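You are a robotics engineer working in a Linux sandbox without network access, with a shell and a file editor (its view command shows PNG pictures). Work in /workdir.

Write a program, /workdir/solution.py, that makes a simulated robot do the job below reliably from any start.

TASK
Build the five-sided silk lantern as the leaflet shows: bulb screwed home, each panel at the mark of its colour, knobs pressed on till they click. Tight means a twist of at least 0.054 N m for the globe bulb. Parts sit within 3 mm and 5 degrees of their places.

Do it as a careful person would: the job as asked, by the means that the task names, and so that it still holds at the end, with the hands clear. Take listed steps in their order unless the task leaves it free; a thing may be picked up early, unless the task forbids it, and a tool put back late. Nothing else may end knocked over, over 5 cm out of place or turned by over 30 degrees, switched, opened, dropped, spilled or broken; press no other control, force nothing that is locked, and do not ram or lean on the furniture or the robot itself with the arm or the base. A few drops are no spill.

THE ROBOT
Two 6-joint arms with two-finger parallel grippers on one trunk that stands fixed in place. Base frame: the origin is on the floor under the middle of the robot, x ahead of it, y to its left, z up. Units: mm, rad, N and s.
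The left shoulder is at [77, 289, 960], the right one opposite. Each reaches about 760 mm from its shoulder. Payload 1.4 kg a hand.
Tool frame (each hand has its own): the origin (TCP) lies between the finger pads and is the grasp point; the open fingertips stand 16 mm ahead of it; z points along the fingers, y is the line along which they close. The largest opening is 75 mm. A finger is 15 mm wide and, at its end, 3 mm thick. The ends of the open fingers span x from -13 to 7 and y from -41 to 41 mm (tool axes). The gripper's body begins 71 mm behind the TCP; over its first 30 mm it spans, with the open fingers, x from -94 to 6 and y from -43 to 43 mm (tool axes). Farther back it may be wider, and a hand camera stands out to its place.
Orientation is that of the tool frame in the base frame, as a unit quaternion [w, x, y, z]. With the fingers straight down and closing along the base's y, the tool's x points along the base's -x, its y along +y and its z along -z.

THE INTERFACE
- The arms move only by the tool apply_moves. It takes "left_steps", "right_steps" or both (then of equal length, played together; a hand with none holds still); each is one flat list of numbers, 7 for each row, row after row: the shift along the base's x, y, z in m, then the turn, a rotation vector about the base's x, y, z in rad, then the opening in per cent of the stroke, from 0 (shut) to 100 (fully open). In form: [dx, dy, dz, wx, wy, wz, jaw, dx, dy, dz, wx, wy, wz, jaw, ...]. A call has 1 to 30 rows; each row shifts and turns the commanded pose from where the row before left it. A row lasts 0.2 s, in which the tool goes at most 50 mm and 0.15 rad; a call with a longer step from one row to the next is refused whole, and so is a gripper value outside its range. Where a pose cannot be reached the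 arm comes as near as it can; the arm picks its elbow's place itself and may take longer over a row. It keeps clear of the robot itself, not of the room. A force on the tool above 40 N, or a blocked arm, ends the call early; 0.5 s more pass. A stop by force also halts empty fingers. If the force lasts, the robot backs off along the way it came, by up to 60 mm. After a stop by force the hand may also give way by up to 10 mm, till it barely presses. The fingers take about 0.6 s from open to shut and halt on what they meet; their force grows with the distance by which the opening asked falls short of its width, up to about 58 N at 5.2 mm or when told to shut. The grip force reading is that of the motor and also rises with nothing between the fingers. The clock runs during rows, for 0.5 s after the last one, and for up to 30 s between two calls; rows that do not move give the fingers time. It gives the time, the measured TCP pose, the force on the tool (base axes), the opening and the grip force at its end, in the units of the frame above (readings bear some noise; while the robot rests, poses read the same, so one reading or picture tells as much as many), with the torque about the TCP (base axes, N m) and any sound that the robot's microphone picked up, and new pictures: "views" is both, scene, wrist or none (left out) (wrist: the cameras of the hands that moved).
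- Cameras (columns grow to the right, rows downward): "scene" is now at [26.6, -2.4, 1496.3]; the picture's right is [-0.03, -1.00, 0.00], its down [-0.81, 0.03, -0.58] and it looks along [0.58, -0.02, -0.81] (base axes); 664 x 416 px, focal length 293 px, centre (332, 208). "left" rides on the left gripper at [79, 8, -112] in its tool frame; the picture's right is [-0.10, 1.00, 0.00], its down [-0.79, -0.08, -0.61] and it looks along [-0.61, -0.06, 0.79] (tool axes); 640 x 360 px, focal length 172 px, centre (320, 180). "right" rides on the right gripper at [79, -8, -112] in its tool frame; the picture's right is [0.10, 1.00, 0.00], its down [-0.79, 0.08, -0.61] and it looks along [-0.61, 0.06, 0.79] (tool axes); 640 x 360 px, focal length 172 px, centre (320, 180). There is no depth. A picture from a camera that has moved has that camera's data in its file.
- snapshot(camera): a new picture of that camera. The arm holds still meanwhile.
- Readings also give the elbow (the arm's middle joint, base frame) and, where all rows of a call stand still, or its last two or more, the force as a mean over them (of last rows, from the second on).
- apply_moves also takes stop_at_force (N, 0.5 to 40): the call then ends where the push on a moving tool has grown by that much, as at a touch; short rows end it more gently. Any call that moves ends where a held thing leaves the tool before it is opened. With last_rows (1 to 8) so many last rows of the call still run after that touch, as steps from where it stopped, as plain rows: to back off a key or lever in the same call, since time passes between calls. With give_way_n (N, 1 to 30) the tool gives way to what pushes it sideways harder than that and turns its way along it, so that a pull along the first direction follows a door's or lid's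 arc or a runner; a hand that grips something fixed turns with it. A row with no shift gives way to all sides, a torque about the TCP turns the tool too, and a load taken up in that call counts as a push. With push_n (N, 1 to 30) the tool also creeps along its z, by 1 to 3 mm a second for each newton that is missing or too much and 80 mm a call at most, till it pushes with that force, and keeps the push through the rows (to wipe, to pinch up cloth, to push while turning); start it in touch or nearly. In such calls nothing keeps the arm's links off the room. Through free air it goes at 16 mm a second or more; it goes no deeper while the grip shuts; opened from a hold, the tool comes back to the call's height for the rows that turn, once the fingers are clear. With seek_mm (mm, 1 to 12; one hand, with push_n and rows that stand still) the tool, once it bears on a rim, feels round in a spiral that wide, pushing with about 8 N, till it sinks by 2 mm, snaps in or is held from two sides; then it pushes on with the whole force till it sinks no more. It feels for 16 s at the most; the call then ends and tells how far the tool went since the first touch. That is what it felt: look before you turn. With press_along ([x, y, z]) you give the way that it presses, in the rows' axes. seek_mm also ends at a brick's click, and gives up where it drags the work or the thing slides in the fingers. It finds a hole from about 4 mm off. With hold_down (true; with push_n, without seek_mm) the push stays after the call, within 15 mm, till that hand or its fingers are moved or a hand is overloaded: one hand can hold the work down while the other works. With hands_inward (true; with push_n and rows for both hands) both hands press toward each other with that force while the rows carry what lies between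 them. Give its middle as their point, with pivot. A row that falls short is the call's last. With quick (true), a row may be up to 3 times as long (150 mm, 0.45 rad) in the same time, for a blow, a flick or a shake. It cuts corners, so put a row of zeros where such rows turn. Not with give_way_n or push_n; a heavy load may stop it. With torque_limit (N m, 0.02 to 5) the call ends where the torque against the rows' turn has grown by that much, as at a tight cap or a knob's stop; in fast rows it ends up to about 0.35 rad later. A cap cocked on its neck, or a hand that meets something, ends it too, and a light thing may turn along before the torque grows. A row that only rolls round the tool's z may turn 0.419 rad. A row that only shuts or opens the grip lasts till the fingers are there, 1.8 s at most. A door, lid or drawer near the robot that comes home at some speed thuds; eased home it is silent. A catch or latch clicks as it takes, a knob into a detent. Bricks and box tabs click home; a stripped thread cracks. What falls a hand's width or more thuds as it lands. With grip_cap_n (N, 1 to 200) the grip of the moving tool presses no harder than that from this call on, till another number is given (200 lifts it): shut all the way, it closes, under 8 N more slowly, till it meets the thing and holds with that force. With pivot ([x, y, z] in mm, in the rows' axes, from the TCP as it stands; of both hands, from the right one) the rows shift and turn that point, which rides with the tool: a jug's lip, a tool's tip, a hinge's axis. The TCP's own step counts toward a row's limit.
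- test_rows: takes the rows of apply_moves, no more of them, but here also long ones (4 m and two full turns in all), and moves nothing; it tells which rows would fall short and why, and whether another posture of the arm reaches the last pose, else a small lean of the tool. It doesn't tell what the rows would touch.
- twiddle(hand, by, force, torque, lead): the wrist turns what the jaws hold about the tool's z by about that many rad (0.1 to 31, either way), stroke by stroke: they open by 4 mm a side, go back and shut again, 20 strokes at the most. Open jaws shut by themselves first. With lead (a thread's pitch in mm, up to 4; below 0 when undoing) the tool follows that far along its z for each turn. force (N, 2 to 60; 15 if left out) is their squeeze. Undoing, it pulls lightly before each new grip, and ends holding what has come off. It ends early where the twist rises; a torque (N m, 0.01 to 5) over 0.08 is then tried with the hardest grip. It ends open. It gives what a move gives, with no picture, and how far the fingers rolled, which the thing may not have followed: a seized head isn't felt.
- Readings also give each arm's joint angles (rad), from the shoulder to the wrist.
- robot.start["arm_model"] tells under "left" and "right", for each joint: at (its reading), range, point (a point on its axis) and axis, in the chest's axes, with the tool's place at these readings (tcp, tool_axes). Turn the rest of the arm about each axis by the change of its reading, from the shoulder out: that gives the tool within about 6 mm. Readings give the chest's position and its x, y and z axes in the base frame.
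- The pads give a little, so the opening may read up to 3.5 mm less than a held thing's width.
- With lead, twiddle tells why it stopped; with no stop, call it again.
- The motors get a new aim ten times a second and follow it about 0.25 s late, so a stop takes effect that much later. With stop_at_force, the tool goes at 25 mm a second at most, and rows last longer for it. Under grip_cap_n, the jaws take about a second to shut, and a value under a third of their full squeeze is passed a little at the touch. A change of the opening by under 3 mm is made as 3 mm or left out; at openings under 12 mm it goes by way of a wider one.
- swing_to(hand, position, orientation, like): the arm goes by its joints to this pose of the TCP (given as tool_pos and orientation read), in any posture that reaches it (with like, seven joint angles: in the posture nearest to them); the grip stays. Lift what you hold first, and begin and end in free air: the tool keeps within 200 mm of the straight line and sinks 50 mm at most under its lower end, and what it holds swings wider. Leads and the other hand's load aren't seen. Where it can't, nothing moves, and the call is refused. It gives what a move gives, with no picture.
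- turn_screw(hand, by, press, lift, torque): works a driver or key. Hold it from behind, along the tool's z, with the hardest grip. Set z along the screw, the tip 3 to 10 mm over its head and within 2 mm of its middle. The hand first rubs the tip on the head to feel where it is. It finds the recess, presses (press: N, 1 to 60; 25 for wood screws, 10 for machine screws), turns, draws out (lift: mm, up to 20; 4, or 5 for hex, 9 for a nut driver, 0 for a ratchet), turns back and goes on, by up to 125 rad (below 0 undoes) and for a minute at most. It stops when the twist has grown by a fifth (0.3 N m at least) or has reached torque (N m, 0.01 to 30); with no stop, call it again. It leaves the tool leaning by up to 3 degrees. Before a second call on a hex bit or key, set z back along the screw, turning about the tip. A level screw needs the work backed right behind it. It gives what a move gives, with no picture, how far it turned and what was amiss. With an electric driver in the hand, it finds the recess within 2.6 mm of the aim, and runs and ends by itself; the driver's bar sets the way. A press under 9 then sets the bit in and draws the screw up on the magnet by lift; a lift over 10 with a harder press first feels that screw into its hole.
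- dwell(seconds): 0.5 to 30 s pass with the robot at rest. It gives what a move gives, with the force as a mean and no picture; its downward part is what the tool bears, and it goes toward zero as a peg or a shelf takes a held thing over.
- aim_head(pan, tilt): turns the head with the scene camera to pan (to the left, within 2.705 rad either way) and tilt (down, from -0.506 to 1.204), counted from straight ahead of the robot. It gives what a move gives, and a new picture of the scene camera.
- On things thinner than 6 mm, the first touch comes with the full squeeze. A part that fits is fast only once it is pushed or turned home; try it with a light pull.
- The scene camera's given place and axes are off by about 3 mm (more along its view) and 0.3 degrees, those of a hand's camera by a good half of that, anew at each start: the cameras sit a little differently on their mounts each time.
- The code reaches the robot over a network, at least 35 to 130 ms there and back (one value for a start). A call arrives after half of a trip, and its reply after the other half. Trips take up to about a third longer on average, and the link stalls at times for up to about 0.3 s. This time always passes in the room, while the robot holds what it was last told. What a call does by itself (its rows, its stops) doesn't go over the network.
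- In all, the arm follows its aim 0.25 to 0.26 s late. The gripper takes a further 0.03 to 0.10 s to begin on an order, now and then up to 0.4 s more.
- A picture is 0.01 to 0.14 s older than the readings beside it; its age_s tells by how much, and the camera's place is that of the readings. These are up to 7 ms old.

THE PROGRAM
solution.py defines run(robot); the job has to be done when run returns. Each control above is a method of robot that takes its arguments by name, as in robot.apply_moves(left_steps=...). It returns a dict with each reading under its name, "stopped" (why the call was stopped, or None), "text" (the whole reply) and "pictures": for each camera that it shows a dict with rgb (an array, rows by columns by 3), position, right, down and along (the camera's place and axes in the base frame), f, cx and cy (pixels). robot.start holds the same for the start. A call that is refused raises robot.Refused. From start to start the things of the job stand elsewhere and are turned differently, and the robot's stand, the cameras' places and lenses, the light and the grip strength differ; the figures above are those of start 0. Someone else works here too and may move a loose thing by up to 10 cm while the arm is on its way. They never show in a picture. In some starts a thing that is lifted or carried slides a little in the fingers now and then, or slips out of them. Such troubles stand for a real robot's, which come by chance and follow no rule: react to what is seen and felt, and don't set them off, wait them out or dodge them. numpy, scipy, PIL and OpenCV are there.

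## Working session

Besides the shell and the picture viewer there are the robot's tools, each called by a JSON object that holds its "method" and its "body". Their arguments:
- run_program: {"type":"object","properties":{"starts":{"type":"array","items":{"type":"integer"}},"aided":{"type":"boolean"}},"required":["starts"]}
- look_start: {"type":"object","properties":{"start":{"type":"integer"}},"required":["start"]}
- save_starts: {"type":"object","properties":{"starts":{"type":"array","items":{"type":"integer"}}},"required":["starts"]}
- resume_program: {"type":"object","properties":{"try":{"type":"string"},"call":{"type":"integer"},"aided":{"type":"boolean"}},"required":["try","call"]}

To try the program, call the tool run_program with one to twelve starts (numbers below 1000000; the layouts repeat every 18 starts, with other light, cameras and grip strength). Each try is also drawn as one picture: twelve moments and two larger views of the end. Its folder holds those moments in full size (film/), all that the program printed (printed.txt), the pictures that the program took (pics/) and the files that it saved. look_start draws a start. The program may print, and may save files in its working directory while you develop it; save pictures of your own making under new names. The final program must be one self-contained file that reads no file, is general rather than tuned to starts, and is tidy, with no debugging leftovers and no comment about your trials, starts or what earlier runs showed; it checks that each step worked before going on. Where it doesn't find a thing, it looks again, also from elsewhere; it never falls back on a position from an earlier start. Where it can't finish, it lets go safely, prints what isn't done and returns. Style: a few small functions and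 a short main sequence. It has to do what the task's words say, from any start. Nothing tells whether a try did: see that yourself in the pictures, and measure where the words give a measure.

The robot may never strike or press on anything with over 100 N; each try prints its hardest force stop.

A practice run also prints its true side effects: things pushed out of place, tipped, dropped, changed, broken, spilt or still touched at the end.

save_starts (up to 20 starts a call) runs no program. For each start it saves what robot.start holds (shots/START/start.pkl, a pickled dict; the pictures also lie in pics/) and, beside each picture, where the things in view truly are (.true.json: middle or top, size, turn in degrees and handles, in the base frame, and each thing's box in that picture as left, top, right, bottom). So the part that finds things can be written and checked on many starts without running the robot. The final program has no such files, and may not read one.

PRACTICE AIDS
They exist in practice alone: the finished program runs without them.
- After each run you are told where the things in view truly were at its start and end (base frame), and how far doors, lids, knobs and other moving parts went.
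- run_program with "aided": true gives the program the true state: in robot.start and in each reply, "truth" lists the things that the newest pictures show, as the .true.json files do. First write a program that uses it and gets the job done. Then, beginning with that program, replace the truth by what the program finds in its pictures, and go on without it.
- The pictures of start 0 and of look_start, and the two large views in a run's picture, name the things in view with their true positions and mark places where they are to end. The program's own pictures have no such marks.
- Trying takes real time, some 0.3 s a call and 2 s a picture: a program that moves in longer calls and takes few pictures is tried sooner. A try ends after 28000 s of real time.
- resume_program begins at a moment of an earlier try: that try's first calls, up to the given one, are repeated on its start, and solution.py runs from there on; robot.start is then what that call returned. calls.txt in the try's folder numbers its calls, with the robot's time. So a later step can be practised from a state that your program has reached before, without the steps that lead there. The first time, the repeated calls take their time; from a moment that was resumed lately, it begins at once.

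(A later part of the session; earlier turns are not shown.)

```bash
cd /workdir; ls; wc -l src/*.py; diff -r src tmp/src_059 && echo same; cat src/p5_room.py
```

```text
dev
pics
runs
shots
solution.py
src
start0
tmp
  181 src/p1_geom.py
  310 src/p2_vision.py
  147 src/p3_parts.py
  199 src/p4_arm.py
  219 src/p5_room.py
  120 src/p6_survey.py
  155 src/p7_plan.py
  367 src/p8_skills.py
  261 src/p9_job.py
 1959 total
same
# ---------------------------------------------------------------- the room, and ways through it

# Balls that cover an arm: the link that carries each, its centre there and its radius.
ARM_BALLS = np.array([[2, 10, 0, 20, 55], [2, 120, 0, 60, 40], [2, 185, 0, 60, 40],
                      [3, 0, 0, 0, 42], [4, 48, 0, 0, 38], [4, -20, 0, 0, 34],
                      [6, -44, 0, -135, 38], [6, 35, 0, -122, 26], [6, 84, 0, -120, 28],
                      *[[6, x, y, -92, 24] for x in (-74, -44, -14) for y in (-28, 28)]])
# Sections of a finger: height in the tool frame, thickness, and where its back edge is.
FINGER = ((14.5, 3, -6), (8, 4.5, -9), (0, 6, -14), (-10, 8.5, -21), (-20, 12, -32), (-32, 17, -45), (-48, 23, -62))
# The robot keeps these wider balls off its trunk.
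GUARD_BALLS = np.array([[3, 0, 0, 0, 50], [4, -15, 0, 0, 34], [6, 83, 0, -118, 30],
                        *[[6, x, sign * y, z, r] for sign in (-1, 1)
                          for x, y, z, r in ((-11, 39, -49, 34), (-70, 31, -65, 42), (0, 22, 14, 18))]])

# How far a thing may be from where it is thought to be: mm and degrees, along and about its own level axes.
FIRM = (0.7, 0.7, 0.05, 0.02, 0.02, 0.4)
LOOSE = (4, 4, 0.1, 0.05, 0.05, 2)
FAR_OFF = (10, 10, 0.1, 0.05, 0.05, 0.1)
DRAGGED = (4, 4, 2, 2.5, 2.5, 12)
SEATED = (0.7, 0.7, 1.0, 1.2, 1.2, 0.5)
ASKEW = (2, 2, 4, 4, 4, 2)
ANY_SLIP = (5, 0.4, 5, 0.2, 4, 0.3)


class Thing:
    """Something in the room. It may stand on another thing; a part also has a kind, and is seated once built in."""

    def __init__(self, name, shape, pose, play=LOOSE, kind=None, on=None):
        self.name, self.shape, self.pose, self.play, self.kind, self.on = name, shape, pose, play, kind, on
        self.rack, self.seated, self.tumbled = on, False, kind is BULBS
        self.unfound = self.origin = self.whereabouts

    @property
    def whereabouts(self):
        return self.pose, self.play, self.on

    @whereabouts.setter
    def whereabouts(self, values):
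        self.pose, self.play, self.on = values

    @property
    def root(self):
        return self.on.root if self.on else self

    def doubt(self, play=None):
        return spread(play or self.play, upright(self.pose[:3, 3], heading(self.pose[:3, 1]) - math.pi / 2))


def arm_balls(opening, load=()):
    """Balls that cover an arm with its fingers, and the points of a load in the tool frame."""
    fingers = [[6, x, sign * (opening + thick) / 2, z, thick / 2]
               for z, thick, back in FINGER for x in np.linspace(back, 6 - thick / 2, 3) for sign in (-1, 1)]
    return np.array([*ARM_BALLS, *fingers, *[[6, *point, 2] for point in load]])


def carried(arm, postures, balls, offsets):
    """Centres and radii of an arm's balls in these postures."""
    frames = np.stack(links(arm.side, postures + offsets[:6]), -3)[..., balls[:, 0].astype(int), :3, :]
    return np.einsum("...ij,...j", frames, np.c_[balls[:, 1:4], np.ones(len(balls))]) + offsets[6:], balls[:, 4]


def bulk(arm):
    """The room that an arm takes up, and needs for going down."""
    centres, radii = carried(arm, arm.q, arm_balls(arm.opening), arm.offsets)
    points = np.vstack([centres + (radii[:, None] + 28) * way for way in unit(box_corners(*[(-1, 0, 1)] * 3))])
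    return Thing("arm", Shape().body(np.r_[points, points - 140 * UP]), np.eye(4))


class Room:
    """The two arms, of which one works while the other is parked or looks on, the loose things and the furniture."""

    def __init__(self, robot):
        self.robot, self.things, self.furniture, self.blanks = robot, [], [], []
        self.left, self.right = self.arms = Arm(robot, "left"), Arm(robot, "right")
        self.left.other, self.right.other = self.right, self.left
        self.parked, self.watched, self.doubt = set(), None, np.zeros((24, 24))
        self.setbacks, self.random = 0, np.random.default_rng(0)
        self.table = self.marks = self.placed = None
        self.base = self.ring = self.bulb = self.holder = self.panels = self.posts = self.knobs = None

    def add(self, *details, **more):
        self.things.append(Thing(*details, **more))
        return self.things[-1]

    def family(self, thing):
        return [thing] + [rider for other in self.things if other.on is thing for rider in self.family(other)]

    def whole(self, thing, members=None):
        return Group(*[(member.shape, inv(thing.pose) @ member.pose) for member in members or self.family(thing)])

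    def move(self, thing, pose):
        change = pose @ inv(thing.pose)
        for member in self.family(thing):
            member.pose = change @ member.pose

    def solids(self, *but, grow=0.7):
        """What may block a camera's view: the things and the hands."""
        hands = [gripper_shape(arm.opening + 1).solids(arm.pose, grow + 0.3) for arm in self.arms]
        return sum([thing.shape.solids(thing.pose, grow) for thing in self.things if thing not in but] + hands, [])

    def see(self, arm, thing, play=None):
        """Find a thing near its place in the hand's picture; a Kalman filter shares the surprise with the arms."""
        if play or thing is not self.watched:
            self.watched, self.doubt = thing, block_diag(self.doubt[:18, :18], thing.doubt(play))
        self.doubt += block_diag(np.diag(np.r_[self.left.drift, self.right.drift]), 0.04 * thing.doubt())
        self.left.drift[:] = self.right.drift[:] = 0
        shows = np.hstack([-each.sway(thing.pose[:3, 3]) * (each is arm) for each in self.arms] + [np.eye(6)])
        firm = [member for member in self.family(thing) if member is thing or member.play[3] < 2.5]
        total, before = shows @ self.doubt @ shows.T, arm.pose
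        fit = locate(arm.look(), self.solids(*firm), self.whole(thing, firm), thing.pose, total)
        if fit.good:
            gain = self.doubt @ shows.T @ np.linalg.inv(total)
            for each, change in zip(self.arms, np.split(gain[:18] @ twist_to(thing.pose, fit.pose), 2)):
                each.correct(change)
            self.doubt -= gain @ (total - fit.covariance) @ gain.T
            self.move(thing, arm.pose @ inv(before) @ fit.pose)
        return fit

    def see_held(self, arm, looker, slip):
        """Follow the held part's pose in the fingers; a jump is believed only if it suits the picture better."""
        part = arm.held
        scene, doubt = (looker.look(), self.solids(part)), spread(slip, arm.pose, part.pose)
        if part.kind is BULBS:
            twists = np.linspace(0, 1.5, 50)[:, None] * self.random.multivariate_normal(np.zeros(6), doubt, 50)
            guesses = [nudged(part.pose, twist) for twist in twists]
            fits = [Fit(*scene, BARE_BULB, part.pose, doubt, guess, (3, 2, 1.5, 1.5)) for guess in guesses]
        else:
            fits = [Fit(*scene, part.shape, part.pose, doubt / 12, reaches=(2.5, 2, 1.5)),
                    locate(*scene, part.shape, part.pose, doubt, tries=3)]
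        fit = max(fits, key=lambda fit: fit.share - 0.04 * min(np.linalg.norm(twist_to(fit.pose, part.pose)), 3))
        found = fit.share > 0.35 and fit.count > 10
        if found:
            part.pose, arm.hold = fit.pose, inv(arm.pose) @ fit.pose
            arm.hold_doubt = np.linalg.inv(fit.information + np.linalg.inv(spread(ANY_SLIP, arm.pose, part.pose)))
        return found

    def clearance(self, arm, postures, opening, load=(), but=(), also=()):
        """For each posture, the gap between the arm and all else; the fingertips may come down to the table."""
        centres, radii = carried(arm, postures, arm_balls(opening, load), arm.offsets)
        gaps = centres[..., 2] - TABLE + np.where(radii < 4, 12, 0)
        for thing in (*self.things, *self.furniture, *also):
            if thing not in but and thing is not arm.held:
                gaps = np.minimum(gaps, thing.shape.distance(thing.pose, centres))
        guards, widths = carried(arm, postures, GUARD_BALLS, np.zeros(9))
        return np.minimum((gaps - radii).min(-1), (TRUNK.distance(np.eye(4), guards) - widths).min(-1))

    def cost(self, arm, tools, opening, care=4.0, **obstacles):
        """How awkward tool poses are: leaning, near a joint's limit or near things; infinite where impossible.

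        A little chance after a setback keeps the next try from being just the same."""
        postures, lean = arm.posture(tools), 1 + tools[..., 2, 2]
        cost = lean + (1.7 * lean) ** 6 + (0.06 / np.maximum(leeway(postures) - 0.05, 1e-6)) ** 2
        fair = cost < 6
        if fair.any():
            cost[fair] += (care / np.maximum(self.clearance(arm, postures[fair], opening, **obstacles), 1e-6)) ** 2
        return np.where(fair & (cost < 12), cost + 0.15 * self.setbacks * self.random.random(cost.shape), np.inf)

    def waypoints(self, arm, ends):
        """Batches of postures to pass through: first above and behind both ends, then scattered ever wider."""
        clear = [inverse(arm.side, raised(pose, rise) @ shift(z=-back)) for pose in forward(arm.side, ends)
                 for rise in (0, 60, 130, 200) for back in (0, 80)]
        clear += [end - [0, rise, 0, 0, 0, 0] for end in ends for rise in (0.15, 0.3, 0.5)]
        yield np.array([[swing, *q[1:]] for q in clear for swing in ends[:, 0]])
        for scatter in (0.12, 0.25, 0.4, 0.6):
            between = ends[0] + self.random.uniform(-0.1, 1.1, (100, 1)) * (ends[1] - ends[0])
            yield between + self.random.normal(0, scatter, (100, 6))

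    def route(self, arm, goal, margin):
        """Postures that lead to the goal posture past everything, from a roadmap that is checked as needed."""
        load = place(arm.hold, arm.held.shape.filling()) if arm.held else ()
        opening = max(arm.opening, 0 if arm.held else arm.jaw)
        also = [bulk(arm.other)]
        nodes = ends = np.array([arm.q, goal])
        at_ends, blocked = self.clearance(arm, ends, opening, load, also=also) - 1.5, set()

        def free(postures):
            allowed = (at_ends + 2.5 * margin * np.abs(postures[:, None] - ends).max(-1)).min(1)
            return self.clearance(arm, postures, opening, load, also=also) > np.minimum(allowed, margin)

        for fresh in self.waypoints(arm, ends) if leeway(goal) > 0 and at_ends[1] > -1.5 else ():
            nodes = np.r_[nodes, fresh[(leeway(fresh) > 0.05) & free(fresh)]]
            lengths = np.linalg.norm((nodes[:, None] - nodes) * [1, 1, 1, 0.5, 0.5, 0.25], axis=2) + 0.15
            for _ in range(80):
                tolls = 0.1 * np.bincount([node for edge in blocked for node in edge], minlength=len(nodes))
                for a, b in blocked:
                    lengths[a, b] = lengths[b, a] = np.inf
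                before, path = dijkstra(lengths + tolls, indices=1, return_predecessors=True)[1], [0]
                while path[-1] != 1 and before[path[-1]] >= 0:
                    path.append(before[path[-1]])
                if path[-1] != 1:
                    break
                bad = [(a, b) for a, b in zip(path, path[1:])
                       if not free(np.linspace(nodes[a], nodes[b], int(lengths[a, b] / 0.025))).all()]
                if not bad:
                    return nodes[path[1:]]
                blocked.update(bad)
        return None

    def go(self, arm, pose, jaw=None):
        """Take the tool to a pose in free air, with the other arm out of the way."""
        self.park(arm.other)
        self.travel(arm, pose, jaw)

    def park(self, arm):
        if arm.name not in self.parked:
            self.travel(arm, hand_pose((225, 470 * arm.side, 990), 0))
            self.parked.add(arm.name)

    def travel(self, arm, pose, jaw=None):
        arm.jaw, arm.way_out, goal = arm.jaw if jaw is None else jaw, None, arm.posture(pose)
        arm.anchor()
        for margin in (16.0, 8.0):
            path = self.route(arm, goal, margin)
            if path is not None:
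                self.parked.discard(arm.name)
                return arm.follow([q for q in path for _ in range(2)][:-1])
        raise Setback("no way for the %s arm" % arm.name)
```

```bash
cd /workdir; cat src/p8_skills.py
```

```text
# ---------------------------------------------------------------- handling the parts

# How often a part is set down on its seat in search of the way in, and the spots round the aim where that may be.
PECKS, SPOTS = 10, box_corners(np.arange(-5, 5.1, 0.5), np.arange(-5, 5.1, 0.5), [0])


def sight(room, arm, thing, play=None, trace=1.0):
    """Find a thing at its place, or at least this share of its edges."""
    fit = room.see(arm, thing, play)
    if not fit.good and fit.share < trace:
        raise Setback("the %s is not where it was" % thing.name, thing)


def view(room, arm, point, distance, yaws=range(0, 360, 15)):
    """Take a hand to where its camera looks down on a point."""
    tools = hand_poses(point, yaws, range(0, 41, 10)) @ shift(z=-distance)
    room.go(arm, tools[room.cost(arm, tools, arm.opening, 20.0).argmin()])


def search(room, thing):
    """Look for a thing with the head and, until it shows beyond doubt, with the hands from several places."""
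    finds = [spot(room, thing, head_picture(room))]
    for x, y in ((230, 180), (230, 0), (380, 250), (230, -180), (380, -100), (330, -380)):
        if believe(room, thing, finds[-1], WARY):
            return
        arm = room.left if y >= 0 else room.right
        with contextlib.suppress(Setback):
            view(room, arm, (x, y, TABLE), 170)
        finds.append(spot(room, thing, arm.look()))
    if not believe(room, thing, max(finds, key=lambda find: find.clarity)):
        room.blanks.clear()
        raise Setback("the %s is nowhere to be seen" % thing.name)


def peer(room, point, offset, axis=UP):
    """Bring a hand's camera, if one can get there, to look down an axis on a point at this offset from the tool."""
    tools = hand_poses(point, range(0, 360, 15), range(0, 41, 10))[:, None] @ turn(2, np.radians(range(-100, 101, 25)))
    tools = tools.reshape(-1, 4, 4) @ inv(shift(*offset))
    costs = np.array([room.cost(arm, tools, 30, 12.0) - 5 * unit(place(tools, arm.mount[:3, 3]) - point) @ axis
                      for arm in room.arms]) + np.where(tools[:, 2, 3] < TABLE + 42, np.inf, 0)
    which, k = np.unravel_index(costs.argmin(), costs.shape)
    if costs[which, k] < np.inf:
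        room.go(room.arms[which], tools[k], 30)
        return room.arms[which]


def size_up_bulb(room, bulb):
    """From afar a bulb is little more than a ball: look straight down on it to see how it lies."""
    globe = place(bulb.pose, GLOBE_HEIGHT * UP)
    arm = peer(room, globe, (40, 0, 70))
    if arm:
        holder = room.holder
        believe(room, holder, best_fit(arm.look(), HOLDER, [holder.pose], room.solids(holder), play=FAR_OFF))
        believe(room, bulb, spot(room, bulb, arm.look()))
        sight(room, arm, bulb, bulb.play)
        if np.linalg.norm(place(bulb.pose, GLOBE_HEIGHT * UP) - globe) > 25:
            raise Setback("the bulb lies elsewhere than it seemed")


def size_up_knob(room, knob):
    """Look straight down on a knob to see whether it stands or lies, and which way."""
    ball = np.r_[place(knob.pose, KNOB_HEIGHT * UP)[:2], TABLE + KNOB_HEIGHT]
    arm = peer(room, ball, (75, 0, -15))
    if arm:
        poses = set_down(shift(*ball)) @ np.r_[spins(1), spins(12) @ LYING_KNOB]
        found = best_fit(arm.look(), KNOB, poses, room.solids(knob), play=(6, 6, 3, 0.05, 0.05, 10)).pose
        knob.pose = shift(*ball - place(found, KNOB_HEIGHT * UP)) @ found
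        sight(room, arm, knob, knob.play)


def size_up_post(room, post):
    """See from the side how a post leans in its bore, and then from above how it is turned."""
    arm = room.right
    view(room, arm, place(bore(room, post), POST_HEIGHT * UP), 80)
    sight(room, arm, post.on)
    poses = upright(bore(room, post)[:3, 3], heading(post.pose[:3, 0])) @ LEANING_POSTS
    believe(room, post, best_fit(arm.look(), POST, poses, room.solids(post, grow=3), play=(2, 2, 2, 6, 6, 1)))
    post.play = post.unfound[1]
    arm = peer(room, place(post.pose, POST_HEIGHT * UP), (45, 0, 55), post.pose[:3, 2])
    if arm:
        sight(room, arm, post.on)
        doubt = spread((3, 3, 0.5, 0.05, 0.05, 6), post.pose)
        fits = [Fit(arm.look(), (), POST_TOP, post.pose @ spin, doubt, reaches=WIDE_REACHES) for spin in spins(24)]
        fit = max(fits, key=lambda fit: fit.count - 2 * np.linalg.norm(twist_to(post.pose, fit.pose)[3:]))
        if not fit.good:
            raise Setback("the post's top is not where it should be")
        post.pose = post.pose @ turn(2, heading((inv(post.pose) @ fit.pose)[:3, 0]))


def size_up(room, part):
    """Have a close look at a part that may have rolled or fallen."""
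    if part.kind is POSTS and part.on is part.rack:
        size_up_post(room, part)
    elif part.kind is BULBS and not part.on:
        size_up_bulb(room, part)
    elif part.kind is KNOBS and not part.on:
        size_up_knob(room, part)


def look_on(room, arm):
    """A hand sees a tall part only end on: bring the other one to a new place, from where it sees the part's side."""
    other, frame = arm.other, upright(arm.held.pose[:3, 3], heading(arm.pose[:3, 1]) - math.pi / 2)
    bearings = np.radians([*range(-45, 46, 15), *range(135, 226, 15)])
    angles, downs, distances = box_corners(bearings, (0.2, 0.6), (190, 240)).T
    eyes = place(frame, np.c_[np.sin(angles), np.cos(angles), downs] * (distances / np.hypot(1, downs))[:, None])
    tools = hand_poses((0, 0, 0), range(0, 360, 15), range(0, 51, 10))
    tools = np.array([shift(*eye) for eye in eyes])[:, None] @ tools @ shift(*-other.mount[:3, 3])
    points = place(inv(tools), place(frame, box_corners((-45, 0, 45), [0], (-110, -40, 30, 110))))
    ahead = place(inv(other.mount), points)
    blocked = hidden(points.reshape(-1, 3), other.mount[:3, 3], gripper_shape(other.opening).solids(np.eye(4), 3))
    seen = np.all(np.abs(ahead[..., :2]) < ahead[..., 2:] * [1.6, 0.95], -1) & ~blocked.reshape(points.shape[:-1])
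    stale = np.linalg.norm(eyes - place(other.pose, other.mount[:3, 3]), axis=1) < 80
    costs = 8 * (1 - seen.mean(-1)) + (2 * np.sin(angles) ** 2 + distances / 100 + 2 * stale)[:, None]
    fair = seen.mean(-1) > 0.7
    costs = costs[fair] + room.cost(other, tools[fair], other.opening, 30.0, also=[bulk(arm)])
    for k in costs.argsort()[:min(3, np.isfinite(costs).sum())]:
        if room.route(other, other.posture(tools[fair][k]), 16.0) is not None:
            return room.travel(other, tools[fair][k])


def over_table(tool, opening):
    """How high the lower fingertip is above the table."""
    return place(tool, box_corners((-7, 6), (-opening / 2 - 3, opening / 2 + 3), [16]))[:, 2].min() - TABLE


def approach(room, arm, part, grasp, distance, must_see):
    if part.on:
        sight(room, arm, part.on)
    sight(room, arm, part, trace=1.0 if must_see else 0.0)
    goal = part.pose @ grasp @ shift(z=-distance)
    goal = raised(goal, max(2 - over_table(goal, arm.opening), 0))
    if room.clearance(arm, arm.posture(goal), arm.opening, but=room.things) < -6:
        raise Setback("the furniture is in the way to the %s" % part.name)
    arm.glide(goal, 12 if distance else 6)
    if arm.force[2] > 7:
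        arm.dip(-2)
    arm.settle(goal, 1.5 if distance else 1.0)


def feel_table(arm):
    """Touch the table with the fingertips, which tells the hand's height better than the sight of a small thing."""
    for _ in range(3):
        before = arm.pose[2, 3]
        arm.dip(7)
        if arm.pose[2, 3] > before - 5:
            arm.correct(-np.eye(9)[8] * over_table(arm.pose, arm.opening))
            return arm.dip(-5)


def close_in(room, arm, part, grasp):
    """Bring the open hand to a grasp, given in the part's frame, looking at the part on the way."""
    room.go(arm, part.pose @ grasp @ shift(z=-STAND_OFF), part.kind.opening)
    arm.way_out = arm.pose
    for distance in (STAND_OFF, CLOSE) if part.kind is SILKS else (CLOSE,):
        approach(room, arm, part, grasp, distance, must_see=part.kind is not SILKS)
    approach(room, arm, part, grasp, 0.0, must_see=part.kind is not SILKS and part.kind is not KNOBS)
    if part.kind is KNOBS and not part.on:
        feel_table(arm)
        approach(room, arm, part, grasp, 0.0, must_see=False)


def take(room, part, move):
    """Grip a part as the move has it, unless the hand holds it already."""
    arm, kind = move.arm, part.kind
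    arm.planned_hold = inv(move.grasp)
    if arm.held:
        return
    part.pose = move.start
    close_in(room, arm, part, move.grasp)
    error = twist_to(np.eye(4), inv(part.pose @ move.grasp) @ arm.pose)
    arm.grip(0, grip_cap_n=kind.squeeze)
    part.origin, arm.clicked = part.whereabouts, False
    arm.held, arm.hold = part, inv(move.grasp @ nudged(np.eye(4), error * [1, 0, 1, 0, 1, 0]))
    if not arm.grips:
        arm.held, part.tumbled = None, True
        raise Setback("the fingers missed the %s" % part.name, part if part.rack else None)
    arm.way_out = raised(arm.pose, lift_from(part.pose, kind))


def let_go(arm, kind):
    arm.held, arm.way_out = None, arm.pose @ shift(z=-STAND_OFF)
    arm.grip(kind.opening)
    arm.withdraw()


def take_aim(room, arm, host=None, most_turn=8):
    """See afresh how the part sits in the fingers, and where its host is, with the other hand too if it looks on."""
    kind, arm.hold_doubt = arm.held.kind, spread(ANY_SLIP, arm.pose, arm.held.pose)
    if not arm.grips:
        raise Setback("the %s has slipped out" % arm.held.name)
    if host:
        sight(room, arm, host, trace=0.25)
    if kind.slip and not room.see_held(arm, arm, kind.slip):
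        room.see_held(arm, arm, 2.5 * np.array(kind.slip))
    if host and arm.other.name not in room.parked and room.see(arm.other, host).good:
        room.see_held(arm, arm.other, kind.side_slip)
    if not near(arm.hold, arm.planned_hold, np.inf, most_turn):
        raise Setback("the %s has turned in the fingers" % arm.held.name)


def height(arm, seat):
    return arm.held.pose[2, 3] - seat[2, 3]


def feel_tip(arm, seat):
    """The held part's tip rests on its seat's rim: correct the part's pose in the way that the picture left open."""
    part = arm.held.pose
    rates = np.r_[UP, np.cross(part[:3, 2] * arm.held.kind.tip, UP)]
    leaning = arm.hold_doubt @ rates
    gap = np.clip(arm.held.kind.entry - height(arm, seat), -3, 3)
    arm.held.pose = nudged(part, 0.8 * gap * leaning / (rates @ leaning))
    arm.hold = inv(arm.pose) @ arm.held.pose


def peck(arm, seat, belief):
    """Set the held part's tip down where its way in most likely is; a spot that bears it grows less likely."""
    kind, likeliest = arm.held.kind, SPOTS[belief.argmax()]
    if height(arm, seat) < kind.entry + 1.5:
        arm.dip(height(arm, seat) - kind.entry - 4)
    goal = seat @ shift(*likeliest + kind.entry * UP) @ inv(arm.hold)
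    arm.settle(goal, 0.6, place(arm.hold, kind.tip * UP), tries=7, by_dip=True)
    arm.dip(height(arm, seat) - kind.entry + 2)
    landing = place(inv(seat) @ arm.held.pose, kind.tip * UP)
    arm.dip(6)
    if height(arm, seat) < kind.entry - 4.5:
        return True
    feel_tip(arm, seat)
    trail = np.linspace(landing, place(inv(seat) @ arm.held.pose, kind.tip * UP), 8)
    belief *= 1 - 0.85 * np.exp(-((SPOTS - trail[:, None])[..., :2] ** 2).sum(2).min(0) / 1.5)
    arm.dip(height(arm, seat) - kind.entry - 3)
    return False


def sink(arm, seat):
    """Lower the held part all the way into its seat, stirring where it catches."""
    catches = 0
    while catches < 3:
        before = height(arm, seat)
        arm.glide(raised(seat, max(before - 30, -2)) @ inv(arm.hold), 6 if before > 28 else 3)
        if np.linalg.norm(twist_to(seat, arm.held.pose)[:2]) > 5:
            break
        if height(arm, seat) < 2 or before - 2 < height(arm, seat) < max(5, arm.held.kind.entry / 10):
            return True
        if height(arm, seat) > before - 2:
            arm.stir(raised(seat, before) @ inv(arm.hold), np.zeros(3), 3, rad(2), 4)
            catches += 1
    return arm.clicked


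def enter(room, arm, host, at, hover):
    """Peck at the seat until the held part goes in; after every few pecks in vain, rise and take a better aim."""
    kind, across = arm.held.kind, (inv(host.pose @ at) @ arm.pose)[:3, 1]
    belief = np.exp(-((SPOTS ** 2).sum(1) + (SPOTS @ across) ** 2) / 7)
    for attempt in range(PECKS):
        arm.way_out = raised(host.pose @ at, kind.entry + 6) @ inv(arm.hold)
        arm.glide(arm.way_out, 6)
        blocked = arm.force[2] > 3.0
        if not blocked:
            take_aim(room, arm, host)
            if peck(arm, host.pose @ at, belief):
                arm.held.origin = host.pose @ at, SEATED, host
                if sink(arm, host.pose @ at):
                    return
        if blocked or attempt % 3 == 1:
            arm.withdraw()
            arm.glide(hover(), 8)
            if kind.side_slip:
                look_on(room, arm)
                belief = belief ** 0.3
            take_aim(room, arm, host)
            arm.settle(hover(), 1.5)
    raise Setback("the %s does not go in" % arm.held.name)


def put(room, arm, host, at, entry):
    """Carry the held part to a pose in the host's frame, or in the room's if there is no host, and set it in."""
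    def tool(up, aside=0.0):
        return raised((host.pose if host else np.eye(4)) @ at, entry + up) @ shift(y=aside) @ inv(arm.hold)

    arm.withdraw()
    arm.held.on = None
    take_aim(room, arm)
    hovers = [(HOVER, 0), *itertools.product((HOVER, 19, 10), (-22, 22))]
    best = np.argmin(room.cost(arm, np.array([tool(*hover) for hover in hovers]), arm.opening) + [0, 1, 1, 2, 2, 3, 3])
    room.go(arm, tool(*hovers[best]))
    if host and arm.held.kind is BULBS:
        look_on(room, arm)
    take_aim(room, arm, host)
    arm.settle(tool(*hovers[best]), 1.5)
    if host:
        enter(room, arm, host, at, lambda: tool(*hovers[best]))
    else:
        sink(arm, at)


def swivel(arm, end):
    """Turn the held part where it stands."""
    arm.glide(raised(end, 1.5) @ inv(arm.hold), 20)
    arm.settle(raised(end, 1.5) @ inv(arm.hold), 1.0)


def leave(room, part, move):
    """Take a part to a stop on its way, and let go of it there."""
    host = room.base if part.kind is SILKS else part.rack
    at = inv(host.pose) @ move.end if host else move.end
    take(room, part, move)
    if can_swivel(part):
        swivel(move.arm, move.end)
    elif host:
        put(room, move.arm, host, at, part.kind.entry)
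        nestle(move.arm)
        part.whereabouts, part.tumbled = (host.pose @ at, SEATED, host), True
    else:
        put(room, move.arm, None, at, 0.0)
        part.play, part.tumbled = part.unfound[1], part.tumbled or room.setbacks > 0
    let_go(move.arm, part.kind)


def bring(room, part, host, seats):
    """Take a part to the handiest of these seats on the host, by way of stops if need be, and keep hold of it."""
    if part.root in missing(room):
        search(room, part.root)
    for _ in range(5):
        if part.tumbled and not in_hand(room, part):
            size_up(room, part)
        move, direct = next_move(room, part, host.pose @ seats)
        if direct:
            at = inv(host.pose) @ move.end
            take(room, part, move)
            put(room, move.arm, host, at, part.kind.entry)
            return move.arm, at
        leave(room, part, move)
    raise Setback("the %s cannot be taken to its place" % part.name)


def nestle(arm):
    arm.bear(3.0)
    arm.bear(0.0)


def press(arm):
    """Press the held knob down harder and harder, until it clicks or the arm can do no more."""
    with contextlib.suppress(Setback):
        for push in range(8, 27, 3):
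            if not arm.clicked:
                arm.bear(push)
    arm.anchor()
    arm.bear(0.0)


def build_in(room, part, host, seats, finish=nestle):
    """Set a part into one of the seats, let go of it, and see that it stays there."""
    arm, at = bring(room, part, host, np.array(seats))
    finish(arm)
    if height(arm, host.pose @ at) < -7 and not arm.clicked:
        raise Setback("nothing bears the %s" % part.name, host)
    let_go(arm, part.kind)
    part.whereabouts = host.pose @ at, SEATED, host
    if not arm.clicked:
        sight(room, arm, room.base)
        seen = room.see(arm, part).good or part.kind is SILKS
        if part.kind is KNOBS or not (seen and near(host.pose @ at, part.pose, 3, 5)):
            part.play = ASKEW
            raise Setback("the %s is not home" % part.name)
    part.pose, part.seated = host.pose @ at, True
```

```bash
cd /workdir; cat src/p9_job.py
```

```text
# ---------------------------------------------------------------- the steps of the leaflet

# The wrist's reading (N m) of a tight bulb: twice what is asked, as friction shows in it too.
TIGHT = 0.11


def get_bearings(room):
    """Let each hand look at the base, which shows how far off its readings are, and read the colours of the marks."""
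    votes, patch = 0, box_corners(range(-12, 13, 4), (-14, -12, -10), [0])
    for arm in room.arms:
        view(room, arm, place(room.base.pose, DECK * UP), 130)
        arm.calibrate()
        sight(room, arm, room.base)
        votes += np.array([colour_votes(room, arm, room.base, place(side(k), patch)) for k in range(5)])
    room.marks = matched(votes)


def read_colours(room):
    """Look into the rack at a slant, to tell the panels apart."""
    rack, arm = room.panels[0].on, room.right
    yaw = round(math.degrees(heading(rack.pose[:3, 0])))
    view(room, arm, place(rack.pose, (0, 0, 110)), 70, yaw + np.array([-50, -40, -30, 30, 40, 50]))
    sight(room, arm, rack)
    patch = box_corners(range(-30, 31, 6), [0], range(30, 105, 6))
    votes = [colour_votes(room, arm, panel, patch) for panel in room.panels]
    for panel, colour in zip(room.panels, matched(votes)):
        panel.name, panel.shape = colour + " panel", PANELS[colour]


def arrived(base, goal):
    return np.abs(twist_to(base.pose, goal) / [6, 6, 99, 1, 1, rad(2.5)]).max() < 1


def drag_base(room, goal):
    """Slide the base by its socket, leading it as it lags behind, until it is there or the fingers have ridden up."""
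    base, lead = room.base, goal
    cost, arm, grasp, _, _ = best_move(room, base, base.pose, goal)
    if cost == np.inf:
        return
    close_in(room, arm, base, grasp)
    arm.grip(0, grip_cap_n=BASES.squeeze)
    for _ in range(4):
        hold, arm.way_out = inv(arm.pose) @ base.pose, lead @ grasp @ shift(z=-STAND_OFF)
        arm.glide(lead @ grasp, 8, push=-5.0)
        base.pose, risen = set_down(arm.pose @ hold), arm.pose[2, 3] - (lead @ grasp)[2, 3]
        room.see(arm, base, DRAGGED)
        if arrived(base, goal) or risen > 8.5:
            break
        lead = nudged(lead, twist_to(base.pose, goal).clip(*np.outer((-1, 1), [13, 13, 0, 0, 0, 0.35])))
    arm.bear(0.0)
    let_go(arm, BASES)
    sight(room, arm, base, DRAGGED)
    base.pose = set_down(base.pose)
    sight(room, arm, base, LOOSE)


def make_room(room, pose):
    """Move aside the knobs that could hardly be picked up once the lantern stands in this pose."""
    then = imagine(room, [], [Thing("lantern", LANTERN, pose)])
    for knob in [knob for knob in room.knobs if in_hand(room, knob)] + crowded(room, pose):
        ways = [(best_move(room, knob, knob.pose, stop), best_move(then, knob, stop, stop))
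                for stop in stops(then, knob)]
        move, later = min(ways, key=lambda way: way[0].cost + way[1].cost)
        if move.cost + later.cost < np.inf:
            leave(room, knob, move)


def place_base(room):
    """Bring the base to where both arms can work on it, unless it still stands there."""
    if room.placed is not None and near(room.base.pose, room.placed, 20, 5):
        return
    goal = work_place(room)
    make_room(room, goal)
    for _ in range(4):
        if not arrived(room.base, goal):
            drag_base(room, goal)
    make_room(room, room.base.pose)
    room.placed = room.base.pose


def straighten_bulb(room, arm):
    """The thread catches only an upright bulb: with its cap in the socket, swing its globe over the socket."""
    for allowed in (1.5, 1.5, 2.0, 3.0):
        nestle(arm)
        take_aim(room, arm, room.base, most_turn=25)
        seat = room.base.pose @ shift(z=BULB_CAUGHT)
        lean = np.cross(place(room.bulb.pose, GLOBE_HEIGHT * UP) - seat[:3, 3], UP)
        if np.linalg.norm(lean) > 8 or room.bulb.pose[2, 2] < math.cos(rad(15)):
            break
        if np.linalg.norm(lean) < allowed:
            return
        goal = nudged(seat, np.r_[0, 0, 0, lean / GLOBE_HEIGHT]) @ inv(seat) @ arm.pose
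        arm.glide(goal, 3)
        arm.settle(goal, 0.6)
    raise Setback("the bulb would topple")


def set_bulb(room):
    place_base(room)
    build_in(room, room.bulb, room.base, [shift(z=BULB_CAUGHT)], lambda arm: straighten_bulb(room, arm))


def on_globe(room, arm, lean, angles):
    """Tool poses that hold the globe of the bulb in its socket, turned by these angles from the arm's direction."""
    globe = place(room.base.pose, (BULB_CAUGHT - 2 + GLOBE_HEIGHT) * UP)
    return hand_poses(globe, math.degrees(heading(globe - shoulder(arm.side))) + np.array(angles), [lean])


def screwing_plan(room):
    """The arm, the least lean and the widest sweep with which the bulb can be turned."""
    for lean, sweep, arm in itertools.product((0, 10, 20, 30), (80, 48), (room.right, room.left)):
        tools = on_globe(room, arm, lean, (0, 0, -sweep, sweep))
        tools[0] = tools[0] @ shift(z=-STAND_OFF)
        if leeway(arm.posture(tools)).min() > 0.08:
            return arm, lean, sweep
    raise Setback("the bulb is out of reach")


def screw_bulb(room):
    """Turn the bulb stroke by stroke, with a grip so light that it slips before the thread could strip."""
    (arm, lean, sweep), twists = screwing_plan(room), []
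    room.go(arm, on_globe(room, arm, lean, [0])[0] @ shift(z=-STAND_OFF), BULBS.opening)
    sight(room, arm, room.base)
    sight(room, arm, room.bulb)
    arm.way_out = arm.pose
    arm.glide(on_globe(room, arm, lean, [0])[0], 8)
    while len(twists) < 90:
        back = on_globe(room, arm, lean, range(-sweep if twists else 0, sweep + 1, 16))
        arm.follow(arm.posture(back))
        arm.settle(back[-1], 1.0)
        arm.grip(0, grip_cap_n=8 if len(twists) < 60 else 12)
        for angle in range(sweep, -sweep, -16):
            arm.follow(arm.posture(on_globe(room, arm, lean, (angle - 5, angle - 11, angle - 16))), rest=2)
            twists.append(arm.twist)
            if sum(twists[-3:]) > 3 * TIGHT:
                let_go(arm, BULBS)
                room.bulb.pose = room.base.pose @ shift(z=BULB_HOME)
                return sight(room, arm, room.bulb)
        arm.grip(BULBS.opening)
    raise Setback("the bulb does not get tight")


def set_post(room):
    """Set the next post of the rack into the farthest empty hole."""
    holes = vacant(room, room.base, [corner(k) for k in range(5)])
    farthest = max(holes, key=lambda at: np.linalg.norm((room.base.pose @ at)[:3, 3] - shoulder(-1)))
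    build_in(room, next(post for post in room.posts if not post.seated), room.base, [farthest])


def set_panel(room):
    """Set the panel that is under way, else the most awkward one, while there are still free sides to leave it in."""
    def urgency(panel):
        cost = best_move(room, panel, panel.pose, room.base.pose @ mark(room, panel)).cost
        return in_hand(room, panel) or panel.on is room.base, max(cost, DETOUR)

    panel = max((panel for panel in room.panels if not panel.seated), key=urgency)
    build_in(room, panel, room.base, [mark(room, panel)])


def set_ring(room):
    """Set the ring over the pins; from then on they stand where it holds them."""
    build_in(room, room.ring, room.base, [shift(z=DECK + POST_HEIGHT)])
    for post in room.posts:
        post.on = room.ring


def set_knob(room):
    """Press a knob on the pin that suits it best: first those with room round them, and those far to the left."""
    def urgency(knob):
        under_way, found = in_hand(room, knob) or knob.on is not None, knob not in missing(room)
        gap = table_gaps(room, knob.pose[None, :3, 3], [knob])[0]
        return under_way, found, min(gap, 22), np.linalg.norm(knob.pose[:3, 3] - shoulder(-1))

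    loose = [knob for knob in room.knobs if not knob.seated]
    if loose:
        pins = vacant(room, room.ring, [shift(*point) for point in polygon(5, HOLE_RADIUS, RING_HEIGHT)])
        build_in(room, max(loose, key=urgency), room.ring, pins, press)


# ---------------------------------------------------------------- setbacks, and the main sequence

TRIES = 12


def back_off(room):
    """Take the hands out of their work. What has slipped out has most likely fallen back; what has clicked stays."""
    for arm in room.arms:
        arm.anchor()
        part = arm.held
        if part and (arm.clicked or not arm.grips):
            part.whereabouts, part.seated, part.tumbled = part.origin, arm.clicked, True
            let_go(arm, part.kind)
        elif arm.way_out is not None:
            arm.grip(arm.jaw if part else max(arm.jaw, arm.opening + 12))
            arm.withdraw()


def find_again(room, thing):
    """A part that was not at its place may lie anywhere on the table; else what it stands on may have been moved."""
    if thing.kind and not (thing.rack or thing.seated or thing is room.base):
        if thing.kind is KNOBS:
            room.blanks.append(thing.pose)
        thing.whereabouts, thing.tumbled = thing.unfound, True
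    before, root = room.base.pose, thing.root
    believe(room, root, spot(room, root, head_picture(room)), WARY if root in missing(room) else 1.0)
    if room.base.pose is not before:
        arm = room.left if room.right.held else room.right
        view(room, arm, place(room.base.pose, 100 * UP), 150)
        sight(room, arm, room.base, LOOSE)


def persist(room, step):
    """Do a step; after a setback, back off, find anew what was astray and try again."""
    astray = None
    for setbacks in range(TRIES):
        room.setbacks = setbacks
        try:
            if setbacks:
                back_off(room)
            if astray:
                find_again(room, astray)
            return step(room)
        except (Setback, ValueError) as trouble:
            if setbacks == TRIES - 1:
                raise Setback(str(trouble))
            print("Trying again, as", trouble)
            astray = getattr(trouble, "astray", None)


def stand_down(room):
    """Set down what the hands still hold, and take them clear."""
    back_off(room)
    for arm in room.arms:
        if arm.held:
            part, arm.planned_hold = arm.held, arm.hold
            put(room, arm, None, part.origin[0], part.kind.lift)
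            let_go(arm, part.kind)
        room.park(arm)


JOB = {"finding the parts": [survey, get_bearings, read_colours],
       "placing the base": [place_base],
       "screwing in the bulb": [set_bulb, screw_bulb],
       "setting the posts": [set_post] * 5,
       "setting the panels": [set_panel] * 5,
       "setting the ring": [set_ring],
       "pressing on the knobs": [set_knob] * 5}


def run(robot):
    room, to_do = Room(robot), list(JOB)
    try:
        for task, steps in JOB.items():
            for step in steps:
                persist(room, step)
            to_do.remove(task)
        print("The lantern is built.")
    except Setback as setback:
        print("Giving up, as %s. Not done: %s." % (setback, ", ".join(to_do)))
    with contextlib.suppress(Setback):
        persist(room, stand_down)
```

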